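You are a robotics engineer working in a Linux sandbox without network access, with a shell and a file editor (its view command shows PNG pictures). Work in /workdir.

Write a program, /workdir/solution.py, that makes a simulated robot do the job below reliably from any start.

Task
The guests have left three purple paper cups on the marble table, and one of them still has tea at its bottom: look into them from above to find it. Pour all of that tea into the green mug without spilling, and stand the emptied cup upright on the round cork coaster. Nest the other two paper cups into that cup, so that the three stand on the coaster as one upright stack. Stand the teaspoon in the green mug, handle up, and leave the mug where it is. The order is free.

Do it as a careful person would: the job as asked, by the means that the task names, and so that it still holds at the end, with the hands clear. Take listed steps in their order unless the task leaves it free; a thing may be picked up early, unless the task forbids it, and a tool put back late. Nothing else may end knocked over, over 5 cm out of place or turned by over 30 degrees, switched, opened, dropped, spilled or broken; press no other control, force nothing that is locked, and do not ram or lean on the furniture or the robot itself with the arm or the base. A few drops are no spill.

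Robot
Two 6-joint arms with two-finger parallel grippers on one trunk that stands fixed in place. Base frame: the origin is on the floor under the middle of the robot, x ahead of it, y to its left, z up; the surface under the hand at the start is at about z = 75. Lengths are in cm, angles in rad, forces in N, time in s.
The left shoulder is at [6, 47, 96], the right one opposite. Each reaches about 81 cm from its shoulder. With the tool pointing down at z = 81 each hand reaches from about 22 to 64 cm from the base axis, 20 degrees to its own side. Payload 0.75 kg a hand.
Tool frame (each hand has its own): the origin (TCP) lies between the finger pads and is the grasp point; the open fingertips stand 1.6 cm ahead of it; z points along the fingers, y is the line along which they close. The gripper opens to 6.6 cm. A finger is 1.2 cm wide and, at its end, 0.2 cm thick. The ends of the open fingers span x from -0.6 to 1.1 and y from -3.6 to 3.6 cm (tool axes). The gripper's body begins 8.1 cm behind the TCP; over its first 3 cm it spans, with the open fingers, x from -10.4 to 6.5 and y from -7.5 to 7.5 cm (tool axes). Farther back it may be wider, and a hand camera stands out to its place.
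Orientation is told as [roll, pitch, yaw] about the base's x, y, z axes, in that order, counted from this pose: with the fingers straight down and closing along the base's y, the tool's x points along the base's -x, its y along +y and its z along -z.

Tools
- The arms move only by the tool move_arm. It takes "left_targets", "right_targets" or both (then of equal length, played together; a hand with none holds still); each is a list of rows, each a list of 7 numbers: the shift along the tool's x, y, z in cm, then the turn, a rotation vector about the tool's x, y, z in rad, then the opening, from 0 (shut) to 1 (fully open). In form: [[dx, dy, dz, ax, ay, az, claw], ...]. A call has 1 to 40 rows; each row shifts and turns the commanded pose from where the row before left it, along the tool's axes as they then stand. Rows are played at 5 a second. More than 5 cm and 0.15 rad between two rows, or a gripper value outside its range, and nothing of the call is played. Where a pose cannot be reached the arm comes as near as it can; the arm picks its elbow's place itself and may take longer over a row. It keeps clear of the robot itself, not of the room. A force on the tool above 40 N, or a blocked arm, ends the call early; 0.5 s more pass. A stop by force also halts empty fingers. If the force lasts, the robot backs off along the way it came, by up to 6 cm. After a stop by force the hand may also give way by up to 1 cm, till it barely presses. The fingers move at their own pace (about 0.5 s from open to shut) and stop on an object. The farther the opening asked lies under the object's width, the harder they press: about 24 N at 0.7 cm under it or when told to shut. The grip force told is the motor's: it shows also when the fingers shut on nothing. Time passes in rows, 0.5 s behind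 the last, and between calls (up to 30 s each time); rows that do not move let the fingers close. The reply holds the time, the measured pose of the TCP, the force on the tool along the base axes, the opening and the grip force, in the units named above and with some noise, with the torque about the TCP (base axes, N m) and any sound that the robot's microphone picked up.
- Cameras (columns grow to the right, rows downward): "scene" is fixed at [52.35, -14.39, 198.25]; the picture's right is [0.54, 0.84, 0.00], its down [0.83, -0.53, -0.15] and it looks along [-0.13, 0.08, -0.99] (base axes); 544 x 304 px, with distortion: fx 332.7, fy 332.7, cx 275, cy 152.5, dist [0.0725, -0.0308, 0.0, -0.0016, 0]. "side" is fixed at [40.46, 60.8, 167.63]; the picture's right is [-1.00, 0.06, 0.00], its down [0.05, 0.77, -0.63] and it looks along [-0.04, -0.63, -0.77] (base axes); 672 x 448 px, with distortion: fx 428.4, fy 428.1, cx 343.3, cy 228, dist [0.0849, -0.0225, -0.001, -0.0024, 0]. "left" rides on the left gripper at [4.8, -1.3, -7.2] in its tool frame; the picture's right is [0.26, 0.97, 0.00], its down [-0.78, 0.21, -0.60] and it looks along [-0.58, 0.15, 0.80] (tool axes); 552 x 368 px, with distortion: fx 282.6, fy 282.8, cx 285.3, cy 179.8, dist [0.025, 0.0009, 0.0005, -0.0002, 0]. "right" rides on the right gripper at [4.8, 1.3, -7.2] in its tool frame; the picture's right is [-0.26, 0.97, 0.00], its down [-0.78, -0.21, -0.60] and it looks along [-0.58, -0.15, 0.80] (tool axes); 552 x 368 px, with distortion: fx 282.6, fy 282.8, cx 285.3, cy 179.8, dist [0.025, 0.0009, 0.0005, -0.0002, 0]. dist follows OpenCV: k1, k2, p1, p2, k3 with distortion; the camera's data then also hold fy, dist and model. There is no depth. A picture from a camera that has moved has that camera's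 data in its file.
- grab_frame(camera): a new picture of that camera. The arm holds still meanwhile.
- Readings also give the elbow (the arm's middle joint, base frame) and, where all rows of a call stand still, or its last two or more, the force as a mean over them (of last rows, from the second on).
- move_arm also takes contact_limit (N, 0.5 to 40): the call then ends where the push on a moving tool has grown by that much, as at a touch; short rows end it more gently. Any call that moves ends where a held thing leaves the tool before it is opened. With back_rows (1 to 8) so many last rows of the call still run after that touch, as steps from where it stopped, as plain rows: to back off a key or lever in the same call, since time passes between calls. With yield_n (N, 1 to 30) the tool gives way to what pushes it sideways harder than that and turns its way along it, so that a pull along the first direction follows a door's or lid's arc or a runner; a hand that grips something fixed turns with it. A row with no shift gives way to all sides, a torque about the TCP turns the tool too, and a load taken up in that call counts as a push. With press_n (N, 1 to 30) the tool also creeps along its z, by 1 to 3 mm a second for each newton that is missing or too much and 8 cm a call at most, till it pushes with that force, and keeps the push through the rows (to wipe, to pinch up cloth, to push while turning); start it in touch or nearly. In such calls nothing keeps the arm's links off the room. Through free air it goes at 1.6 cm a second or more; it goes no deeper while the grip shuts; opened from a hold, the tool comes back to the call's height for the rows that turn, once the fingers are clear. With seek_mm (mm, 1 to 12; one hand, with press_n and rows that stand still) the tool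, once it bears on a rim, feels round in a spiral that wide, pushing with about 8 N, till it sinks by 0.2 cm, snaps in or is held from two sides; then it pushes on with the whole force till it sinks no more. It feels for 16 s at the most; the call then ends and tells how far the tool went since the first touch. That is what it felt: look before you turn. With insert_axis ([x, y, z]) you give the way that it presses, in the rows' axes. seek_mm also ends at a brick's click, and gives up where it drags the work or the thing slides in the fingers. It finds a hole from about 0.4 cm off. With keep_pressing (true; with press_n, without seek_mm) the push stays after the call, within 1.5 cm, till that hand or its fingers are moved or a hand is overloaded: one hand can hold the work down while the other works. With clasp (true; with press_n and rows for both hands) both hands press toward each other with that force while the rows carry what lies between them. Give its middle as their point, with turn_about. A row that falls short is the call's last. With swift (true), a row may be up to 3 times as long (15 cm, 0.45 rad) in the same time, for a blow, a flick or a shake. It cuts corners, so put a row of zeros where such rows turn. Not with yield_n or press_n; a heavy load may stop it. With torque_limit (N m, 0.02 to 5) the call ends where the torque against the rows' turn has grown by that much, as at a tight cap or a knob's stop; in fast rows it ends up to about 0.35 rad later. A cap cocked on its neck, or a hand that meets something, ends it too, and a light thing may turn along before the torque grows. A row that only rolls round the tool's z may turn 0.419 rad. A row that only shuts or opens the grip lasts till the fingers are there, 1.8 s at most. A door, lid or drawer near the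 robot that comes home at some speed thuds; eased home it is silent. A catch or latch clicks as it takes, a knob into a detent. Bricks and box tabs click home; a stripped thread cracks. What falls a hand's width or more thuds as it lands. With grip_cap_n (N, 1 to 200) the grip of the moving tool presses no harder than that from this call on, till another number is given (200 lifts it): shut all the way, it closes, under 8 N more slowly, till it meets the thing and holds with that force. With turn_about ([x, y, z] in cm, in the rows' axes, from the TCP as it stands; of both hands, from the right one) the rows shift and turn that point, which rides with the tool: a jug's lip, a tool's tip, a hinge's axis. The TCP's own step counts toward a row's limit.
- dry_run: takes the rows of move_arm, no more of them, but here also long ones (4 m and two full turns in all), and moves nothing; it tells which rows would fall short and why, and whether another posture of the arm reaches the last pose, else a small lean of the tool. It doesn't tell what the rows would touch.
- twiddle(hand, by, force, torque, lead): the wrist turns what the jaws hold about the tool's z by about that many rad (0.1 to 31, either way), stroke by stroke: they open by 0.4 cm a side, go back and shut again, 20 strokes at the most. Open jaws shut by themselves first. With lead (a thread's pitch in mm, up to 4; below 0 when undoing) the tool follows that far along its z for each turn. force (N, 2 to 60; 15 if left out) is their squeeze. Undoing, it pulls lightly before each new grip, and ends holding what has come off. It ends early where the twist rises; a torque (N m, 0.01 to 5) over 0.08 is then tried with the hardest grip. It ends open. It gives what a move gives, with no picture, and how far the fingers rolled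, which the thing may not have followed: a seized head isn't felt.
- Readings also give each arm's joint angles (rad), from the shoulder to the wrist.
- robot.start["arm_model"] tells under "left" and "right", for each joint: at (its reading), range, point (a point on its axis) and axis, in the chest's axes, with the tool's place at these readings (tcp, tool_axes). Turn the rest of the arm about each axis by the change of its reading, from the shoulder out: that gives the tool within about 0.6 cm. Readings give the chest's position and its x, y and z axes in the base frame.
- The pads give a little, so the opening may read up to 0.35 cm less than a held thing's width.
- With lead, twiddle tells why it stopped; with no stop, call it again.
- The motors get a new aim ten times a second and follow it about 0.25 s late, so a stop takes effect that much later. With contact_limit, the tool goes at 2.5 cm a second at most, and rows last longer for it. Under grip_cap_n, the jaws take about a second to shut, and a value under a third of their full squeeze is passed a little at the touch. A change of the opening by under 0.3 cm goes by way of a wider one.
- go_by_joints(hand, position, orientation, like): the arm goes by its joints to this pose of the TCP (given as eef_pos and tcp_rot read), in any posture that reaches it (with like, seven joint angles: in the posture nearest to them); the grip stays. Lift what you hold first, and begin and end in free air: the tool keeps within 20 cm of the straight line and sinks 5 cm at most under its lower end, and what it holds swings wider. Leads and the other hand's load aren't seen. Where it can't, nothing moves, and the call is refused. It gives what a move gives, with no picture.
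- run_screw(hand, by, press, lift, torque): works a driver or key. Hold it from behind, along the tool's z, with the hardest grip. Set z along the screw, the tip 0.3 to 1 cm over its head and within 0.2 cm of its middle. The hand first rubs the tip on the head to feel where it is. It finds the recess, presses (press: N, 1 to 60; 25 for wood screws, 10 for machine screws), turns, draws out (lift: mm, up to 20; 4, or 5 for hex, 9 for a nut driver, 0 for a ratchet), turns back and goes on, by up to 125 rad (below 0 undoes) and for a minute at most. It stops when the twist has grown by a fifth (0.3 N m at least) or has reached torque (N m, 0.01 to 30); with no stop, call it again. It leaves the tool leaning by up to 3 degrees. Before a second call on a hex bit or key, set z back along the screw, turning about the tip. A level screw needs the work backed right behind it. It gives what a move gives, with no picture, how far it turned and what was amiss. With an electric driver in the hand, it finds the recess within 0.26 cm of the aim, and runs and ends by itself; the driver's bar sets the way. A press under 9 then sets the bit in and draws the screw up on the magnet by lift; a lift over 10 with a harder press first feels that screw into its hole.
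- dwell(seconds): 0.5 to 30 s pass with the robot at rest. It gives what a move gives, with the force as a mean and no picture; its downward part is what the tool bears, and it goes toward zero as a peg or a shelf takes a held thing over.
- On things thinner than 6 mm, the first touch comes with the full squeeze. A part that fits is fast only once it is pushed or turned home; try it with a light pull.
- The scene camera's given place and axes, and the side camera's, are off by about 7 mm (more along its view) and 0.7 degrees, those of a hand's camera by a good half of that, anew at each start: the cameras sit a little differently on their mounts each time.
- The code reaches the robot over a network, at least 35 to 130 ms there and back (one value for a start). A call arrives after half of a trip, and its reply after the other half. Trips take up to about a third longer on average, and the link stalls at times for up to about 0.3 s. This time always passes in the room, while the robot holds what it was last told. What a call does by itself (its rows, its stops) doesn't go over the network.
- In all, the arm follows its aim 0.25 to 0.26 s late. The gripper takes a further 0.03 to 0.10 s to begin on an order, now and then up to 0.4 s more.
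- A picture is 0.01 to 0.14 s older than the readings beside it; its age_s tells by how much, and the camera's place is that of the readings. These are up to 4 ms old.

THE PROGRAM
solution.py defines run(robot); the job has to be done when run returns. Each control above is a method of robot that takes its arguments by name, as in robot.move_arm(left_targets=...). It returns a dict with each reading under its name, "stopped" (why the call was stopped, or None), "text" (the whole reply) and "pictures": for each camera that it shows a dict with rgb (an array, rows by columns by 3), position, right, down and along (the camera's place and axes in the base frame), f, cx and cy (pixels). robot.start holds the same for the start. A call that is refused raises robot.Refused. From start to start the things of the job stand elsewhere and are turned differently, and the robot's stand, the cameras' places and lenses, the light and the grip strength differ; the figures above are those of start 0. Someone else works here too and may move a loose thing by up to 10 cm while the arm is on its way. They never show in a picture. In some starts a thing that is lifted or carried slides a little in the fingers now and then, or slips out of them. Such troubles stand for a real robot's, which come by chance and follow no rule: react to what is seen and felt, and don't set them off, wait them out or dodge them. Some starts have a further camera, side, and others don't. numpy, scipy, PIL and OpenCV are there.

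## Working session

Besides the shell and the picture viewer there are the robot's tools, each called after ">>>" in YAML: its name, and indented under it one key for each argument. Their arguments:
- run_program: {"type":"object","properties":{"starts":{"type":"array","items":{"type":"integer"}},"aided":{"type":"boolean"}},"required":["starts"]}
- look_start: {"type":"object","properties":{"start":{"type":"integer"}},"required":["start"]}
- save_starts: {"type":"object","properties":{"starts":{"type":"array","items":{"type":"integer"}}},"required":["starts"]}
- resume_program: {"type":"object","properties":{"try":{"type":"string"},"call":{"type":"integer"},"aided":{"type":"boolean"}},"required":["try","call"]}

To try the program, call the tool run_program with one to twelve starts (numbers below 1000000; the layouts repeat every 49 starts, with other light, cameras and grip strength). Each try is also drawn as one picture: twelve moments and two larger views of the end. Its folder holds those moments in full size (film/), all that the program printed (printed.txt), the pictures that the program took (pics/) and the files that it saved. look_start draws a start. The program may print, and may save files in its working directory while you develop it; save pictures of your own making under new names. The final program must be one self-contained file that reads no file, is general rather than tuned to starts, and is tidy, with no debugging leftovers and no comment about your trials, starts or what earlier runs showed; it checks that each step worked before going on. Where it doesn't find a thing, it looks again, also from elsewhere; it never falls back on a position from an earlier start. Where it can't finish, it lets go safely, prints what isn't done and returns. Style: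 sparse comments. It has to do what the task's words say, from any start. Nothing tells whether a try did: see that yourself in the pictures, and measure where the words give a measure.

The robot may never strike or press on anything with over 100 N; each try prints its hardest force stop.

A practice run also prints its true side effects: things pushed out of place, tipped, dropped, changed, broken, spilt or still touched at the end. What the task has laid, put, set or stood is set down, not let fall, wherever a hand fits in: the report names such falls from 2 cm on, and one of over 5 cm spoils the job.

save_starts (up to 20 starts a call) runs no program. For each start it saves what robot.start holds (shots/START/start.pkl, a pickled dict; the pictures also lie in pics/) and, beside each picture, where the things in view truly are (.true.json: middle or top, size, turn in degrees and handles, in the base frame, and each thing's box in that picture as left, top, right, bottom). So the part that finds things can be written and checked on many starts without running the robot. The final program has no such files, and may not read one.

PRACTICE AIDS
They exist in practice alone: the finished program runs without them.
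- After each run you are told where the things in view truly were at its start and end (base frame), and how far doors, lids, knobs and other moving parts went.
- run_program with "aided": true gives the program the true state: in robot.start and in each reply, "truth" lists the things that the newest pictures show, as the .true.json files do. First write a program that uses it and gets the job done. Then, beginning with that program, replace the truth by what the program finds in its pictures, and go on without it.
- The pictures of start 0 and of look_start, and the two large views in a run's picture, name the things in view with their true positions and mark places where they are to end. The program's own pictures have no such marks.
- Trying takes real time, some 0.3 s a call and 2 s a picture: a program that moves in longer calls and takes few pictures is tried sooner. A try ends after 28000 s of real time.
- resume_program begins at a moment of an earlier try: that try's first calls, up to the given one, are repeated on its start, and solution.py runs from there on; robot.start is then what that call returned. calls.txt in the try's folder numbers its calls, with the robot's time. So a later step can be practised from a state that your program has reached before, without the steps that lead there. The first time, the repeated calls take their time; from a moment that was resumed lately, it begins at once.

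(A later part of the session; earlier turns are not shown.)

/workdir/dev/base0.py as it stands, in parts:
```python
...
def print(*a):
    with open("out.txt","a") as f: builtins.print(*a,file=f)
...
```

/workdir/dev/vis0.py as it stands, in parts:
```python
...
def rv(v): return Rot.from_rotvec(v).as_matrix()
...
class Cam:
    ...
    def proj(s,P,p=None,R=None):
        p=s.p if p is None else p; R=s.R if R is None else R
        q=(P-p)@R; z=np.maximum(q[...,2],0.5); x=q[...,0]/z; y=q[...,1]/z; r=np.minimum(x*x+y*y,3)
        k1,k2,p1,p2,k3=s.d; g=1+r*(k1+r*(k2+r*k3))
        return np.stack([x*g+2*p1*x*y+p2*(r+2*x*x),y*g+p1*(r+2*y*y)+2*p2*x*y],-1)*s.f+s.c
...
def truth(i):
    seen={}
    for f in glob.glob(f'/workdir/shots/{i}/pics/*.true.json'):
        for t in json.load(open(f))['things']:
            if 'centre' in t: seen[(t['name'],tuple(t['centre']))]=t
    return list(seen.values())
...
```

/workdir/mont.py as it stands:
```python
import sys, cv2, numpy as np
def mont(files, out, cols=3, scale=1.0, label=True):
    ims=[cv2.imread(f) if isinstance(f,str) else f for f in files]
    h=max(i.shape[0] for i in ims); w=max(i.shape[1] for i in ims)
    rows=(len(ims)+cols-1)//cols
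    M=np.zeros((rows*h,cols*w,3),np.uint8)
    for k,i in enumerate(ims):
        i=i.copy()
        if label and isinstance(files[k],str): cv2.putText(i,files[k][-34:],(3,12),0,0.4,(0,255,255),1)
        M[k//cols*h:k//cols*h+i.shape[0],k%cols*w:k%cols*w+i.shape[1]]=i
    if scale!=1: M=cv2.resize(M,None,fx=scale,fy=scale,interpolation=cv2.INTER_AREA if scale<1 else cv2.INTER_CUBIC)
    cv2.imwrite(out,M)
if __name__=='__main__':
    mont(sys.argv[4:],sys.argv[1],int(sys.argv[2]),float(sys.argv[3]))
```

View /workdir/v/a.png

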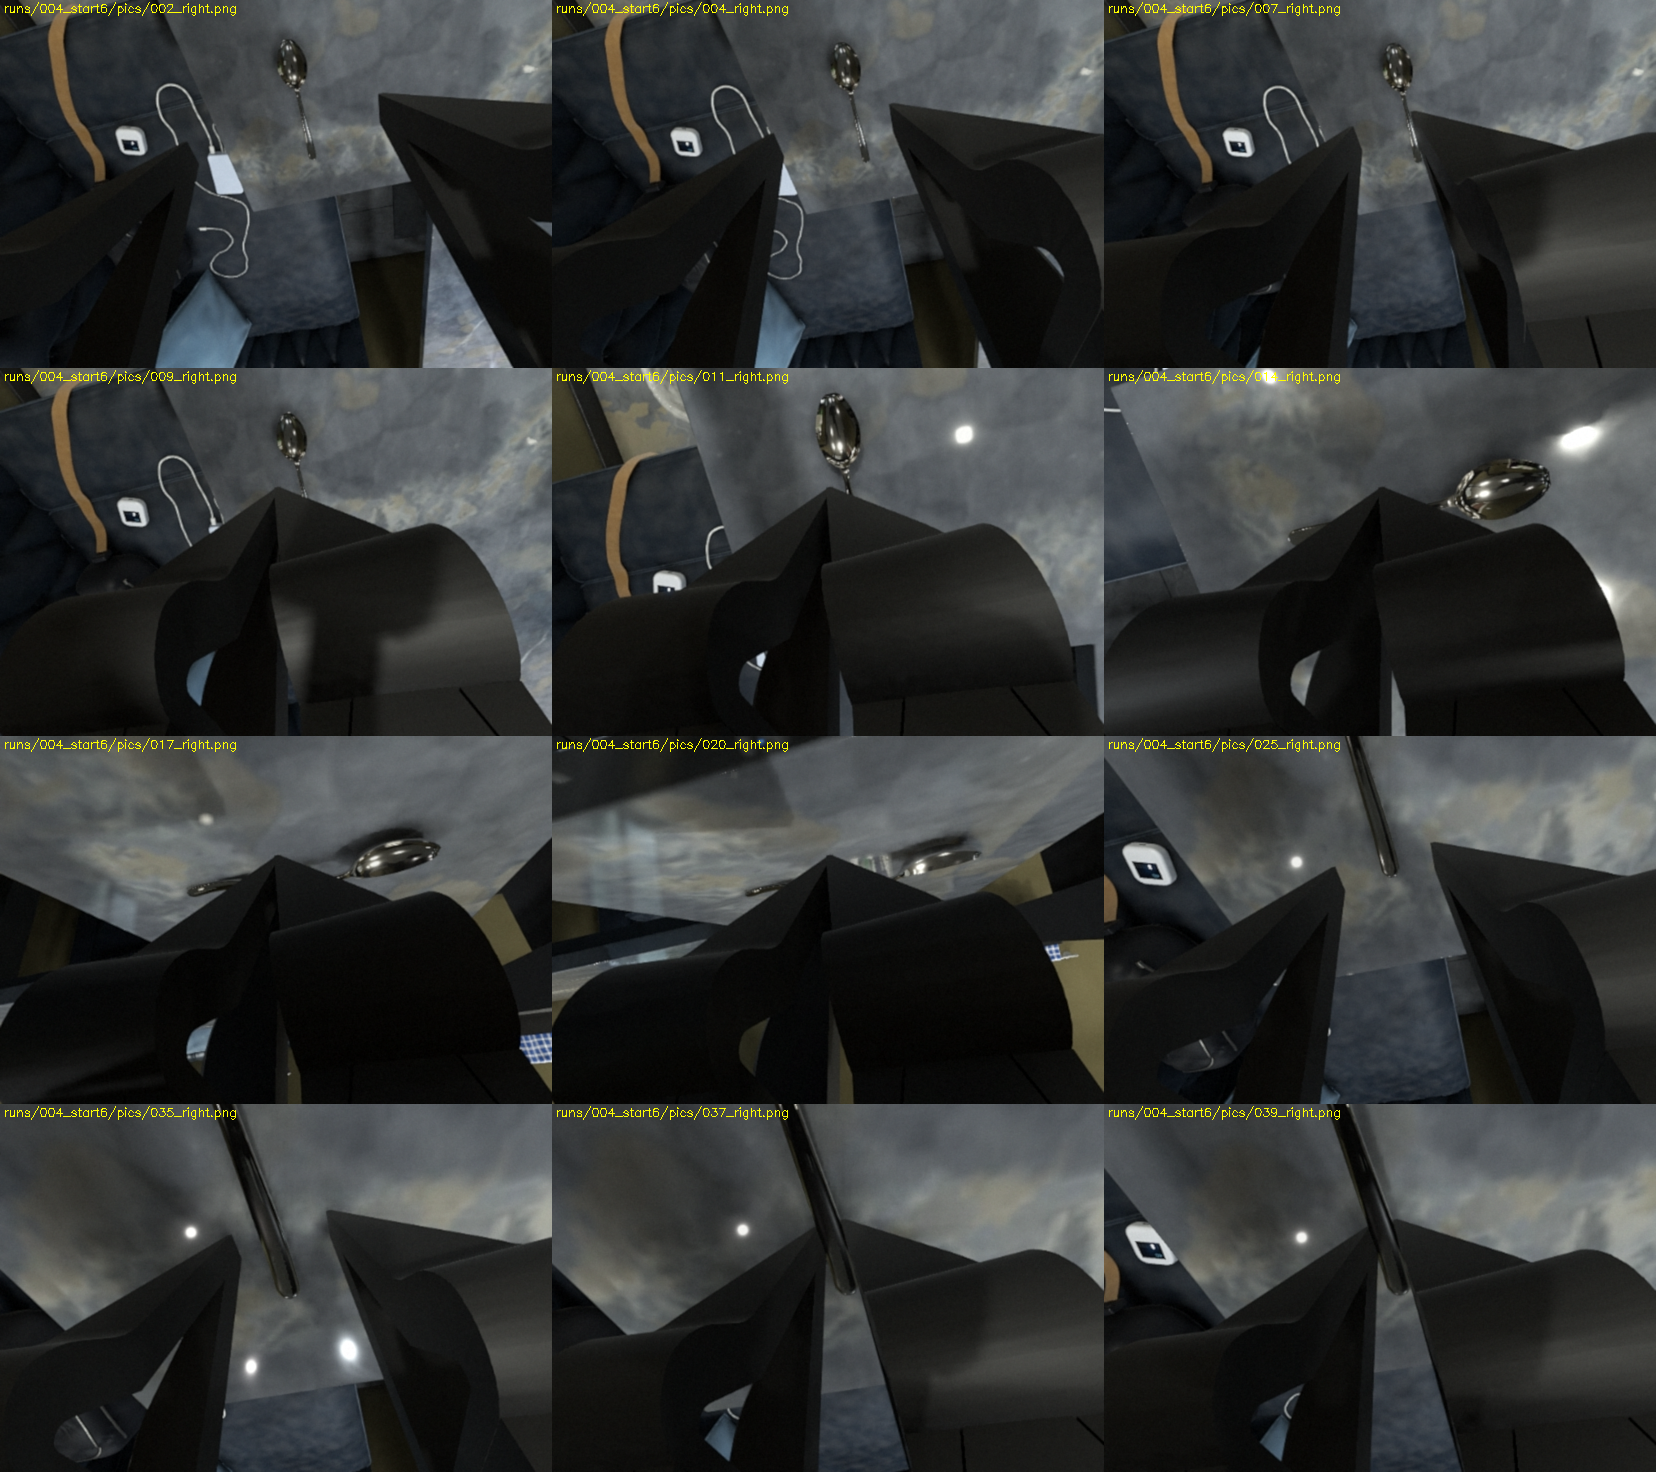

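View /workdir/v/b.png

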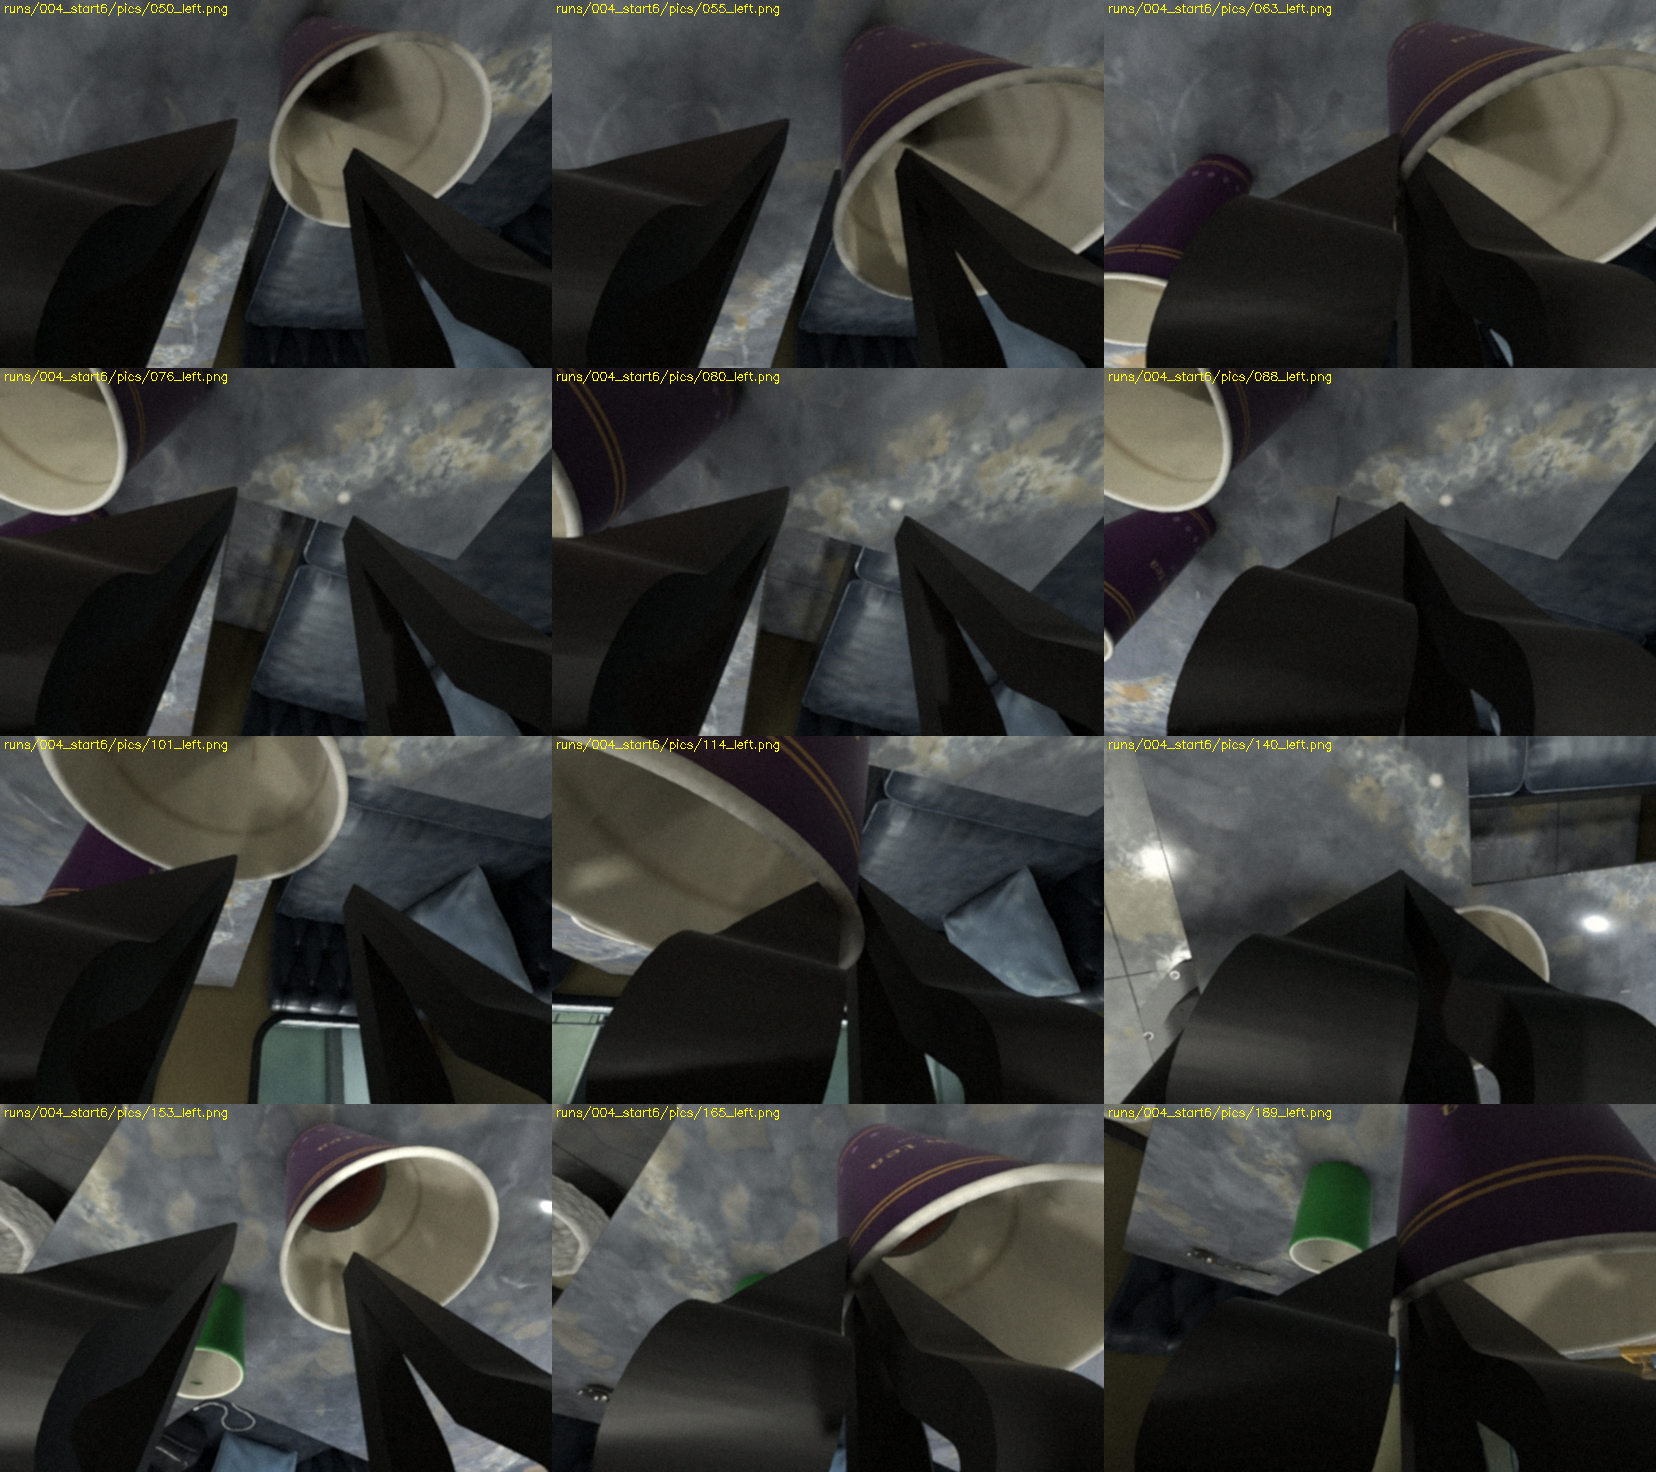

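```bash
cd /workdir; cat > /tmp/a.py <<'E'
import sys; sys.path+=['dev','.']
from vis0 import *
from mont import mont
L=pickle.load(open('runs/004_start6/log.pkl','rb'))
for k,l in enumerate(L[56:68]):
    r=l['r']; print(k+56,l['kind'],r.get('time'),r.get('left_eef_pos'),[(t['centre'],t['yaw']) for t in r['truth'] if 'centre' in t and t['centre'][1]>37 and 'cup' in t['name']])
print(set(x[:90] for l in L for x in l['r']['text'].split('\n') if not x.startswith(('left_','right_','time','chest')) and 'allow' not in x), set(l['r']['stopped'] for l in L))
# cone profile from purple silhouette
ims=[]
for st in (0,10):
    C=pickle.load(open(f'dev/cal{st}.pkl','rb')); L=pickle.load(open(f'runs/003_start{st}/log.pkl','rb'))
    fr=[l for h in('left','right') for l in L if l['kind']=='look' and h in l['r']['pictures']]
    acc=[];accz=[]
    zs=np.arange(-1,16.01,.1); rs=np.arange(2,5.5,.05)
    for d,l in zip(C,fr):
        if d['frac']<.9: continue
        c=Cam(l['r']['pictures'][d['h']]); D=rv(d['x'][3:]); p=d['p']+d['x'][:3]+D@(c.p-d['p']); R=D@c.R
        f=c.rgb.astype(float); pur=((f[...,0]+f[...,2])/2-f[...,1])/(f.mean(2)+20); gold=(f[...,0]-f[...,2])/(f.mean(2)+20)
        for t in truth(st):
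            if 'cup' not in t['name']: continue
            o=np.array([*t['centre'][:2],75]); v=p-o; dh=np.hypot(*v[:2]); a=np.arctan2(v[1],v[0])
            if dh<15 or np.linalg.norm(v)>48: continue
            b=np.arccos((3+v[2]*.095)/dh)
            for s in(-1,1):
                u=np.array([np.cos(a+s*b),np.sin(a+s*b),0]); P=o+rs[None,:,None]*u+zs[:,None,None]*[0,0,1]; uv=c.proj(P,p,R)
                m=map_coordinates(pur,[uv[...,1],uv[...,0]],order=1)
                if m[30:50,5].mean()>.12 and m[110:130,25].mean()>.12: acc.append(m)
            u=np.array([np.cos(a),np.sin(a),0]); P=o+(2.95+zs*.098)[:,None]*u+zs[:,None]*[0,0,1]; uv=c.proj(P,p,R)
            m=np.array([map_coordinates(x,[uv[...,1],uv[...,0]],order=1) for x in(pur,gold,f.mean(2))])
            if m[0,30:50].mean()>.12 and m[0,110:130].mean()>.12: accz.append(m)
    M=np.median(acc,0); print(len(acc))
    for i in range(20,160,15): m=M[i-3:i+4].mean(0); print('z %.1f r %.2f'%(zs[i],rs[np.argmax(m<0.5*m[:12].mean())]),end='; ')
    M=np.median(accz,0); print(); print(np.c_[zs,M.T][list(range(6,26,2))+list(range(132,168,2))].round(2).tolist())
# plan view of the robot's stand
for st,z in((7,83.3),(14,83.3),(8,83.3)):
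    c=Cam(pickle.load(open(f'shots/{st}/start.pkl','rb'))['pictures']['scene'])
    X,Y=np.meshgrid(np.arange(-10,80,.33),np.arange(-85,85,.33),indexing='ij'); uv=c.proj(np.stack([X,Y,0*X+z],-1)).astype(np.float32)
    im=cv2.remap(c.rgb[...,::-1],uv[...,0],uv[...,1],1)
    for x in(10,20): cv2.line(im,(0,int((x+10)/.33)),(999,int((x+10)/.33)),(0,255,0),1)
    ims.append(im)
mont(ims,'v/a.png',3)
E
python3 /tmp/a.py
```

```text
56 move 52.3 [45.94, 41.48, 91.4] [([45.7, 45.5, 84.5], -174.0)]
57 move 53.0 [45.74, 41.42, 89.71] [([45.2, 45.4, 82.8], -174.0)]
58 move 54.4 [45.69, 41.4, 89.5] [([45.4, 45.3, 82.7], -174.0)]
59 move 56.3 [45.78, 41.64, 97.24] [([45.4, 45.3, 82.7], -174.0)]
60 look None None [([45.4, 45.3, 82.7], -174.0)]
61 move 57.9 [45.69, 50.33, 97.41] [([45.4, 45.3, 82.7], -174.0)]
62 move 58.9 [45.41, 50.34, 94.46] [([45.7, 39.6, 82.7], -174.0)]
63 move 59.6 [45.47, 50.42, 94.34] [([45.8, 38.4, 82.7], -174.0)]
64 move 60.4 [45.47, 50.43, 94.31] [([45.8, 38.4, 82.7], -174.0)]
65 look None None [([45.8, 38.4, 82.7], -174.0)]
66 move 62.0 [45.73, 50.12, 89.66] [([45.8, 38.4, 82.7], -174.0)]
67 move 62.8 [45.53, 50.09, 89.4] [([45.8, 38.4, 82.7], -174.0)]
{'taken'} {None}
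47
z 1.0 r 2.90; z 2.5 r 3.10; z 4.0 r 3.20; z 5.5 r 3.35; z 7.0 r 3.50; z 8.5 r 3.60; z 10.0 r 3.80; z 11.5 r 3.90; z 13.0 r 2.00; z 14.5 r 2.00; 
[[-0.4, 0.01, -0.06, 43.6], [-0.2, 0.04, -0.05, 39.94], [-0.0, 0.08, -0.06, 27.86], [0.2, 0.13, -0.05, 18.77], [0.4, 0.17, -0.05, 17.16], [0.6, 0.18, -0.04, 18.06], [0.8, 0.19, -0.03, 19.5], [1.0, 0.2, -0.0, 19.75], [1.2, 0.19, 0.04, 20.7], [1.4, 0.16, 0.09, 22.27], [12.2, 0.24, -0.04, 22.62], [12.4, 0.23, -0.03, 22.67], [12.6, 0.22, 0.03, 22.03], [12.8, 0.15, 0.16, 25.56], [13.0, 0.08, 0.23, 39.61], [13.2, 0.09, 0.32, 27.73], [13.4, 0.09, 0.21, 39.21], [13.6, 0.17, 0.12, 23.45], [13.8, 0.21, 0.0, 21.97], [14.0, 0.22, -0.03, 22.9], [14.2, 0.22, -0.05, 21.4], [14.4, 0.22, -0.04, 20.16], [14.6, 0.2, -0.02, 19.01], [14.8, 0.15, 0.02, 18.35], [15.0, 0.02, 0.07, 51.18], [15.2, -0.02, 0.06, 144.23], [15.4, -0.03, 0.06, 191.11], [15.6, -0.05, 0.15, 121.23]]
29
z 1.0 r 2.90; z 2.5 r 3.05; z 4.0 r 3.15; z 5.5 r 3.30; z 7.0 r 3.45; z 8.5 r 3.55; z 10.0 r 3.75; z 11.5 r 3.55; z 13.0 r 2.00; z 14.5 r 2.00; 
[[-0.4, 0.01, -0.12, 40.72], [-0.2, 0.03, -0.11, 37.89], [-0.0, 0.08, -0.1, 29.98], [0.2, 0.13, -0.1, 22.42], [0.4, 0.17, -0.09, 18.62], [0.6, 0.2, -0.08, 17.95], [0.8, 0.19, -0.07, 19.58], [1.0, 0.2, -0.05, 19.96], [1.2, 0.18, 0.0, 22.14], [1.4, 0.15, 0.06, 26.55], [12.2, 0.25, -0.09, 23.85], [12.4, 0.24, -0.06, 23.76], [12.6, 0.22, -0.0, 23.05], [12.8, 0.14, 0.13, 30.99], [13.0, 0.07, 0.23, 40.41], [13.2, 0.07, 0.26, 35.03], [13.4, 0.08, 0.2, 40.23], [13.6, 0.17, 0.1, 27.15], [13.8, 0.23, -0.04, 22.83], [14.0, 0.23, -0.07, 23.59], [14.2, 0.23, -0.08, 23.08], [14.4, 0.22, -0.07, 23.14], [14.6, 0.21, -0.06, 22.31], [14.8, 0.14, -0.02, 21.56], [15.0, 0.0, 0.01, 60.4], [15.2, -0.03, 0.01, 140.6], [15.4, -0.03, 0.02, 185.49], [15.6, -0.05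, 0.08, 134.15]]
```

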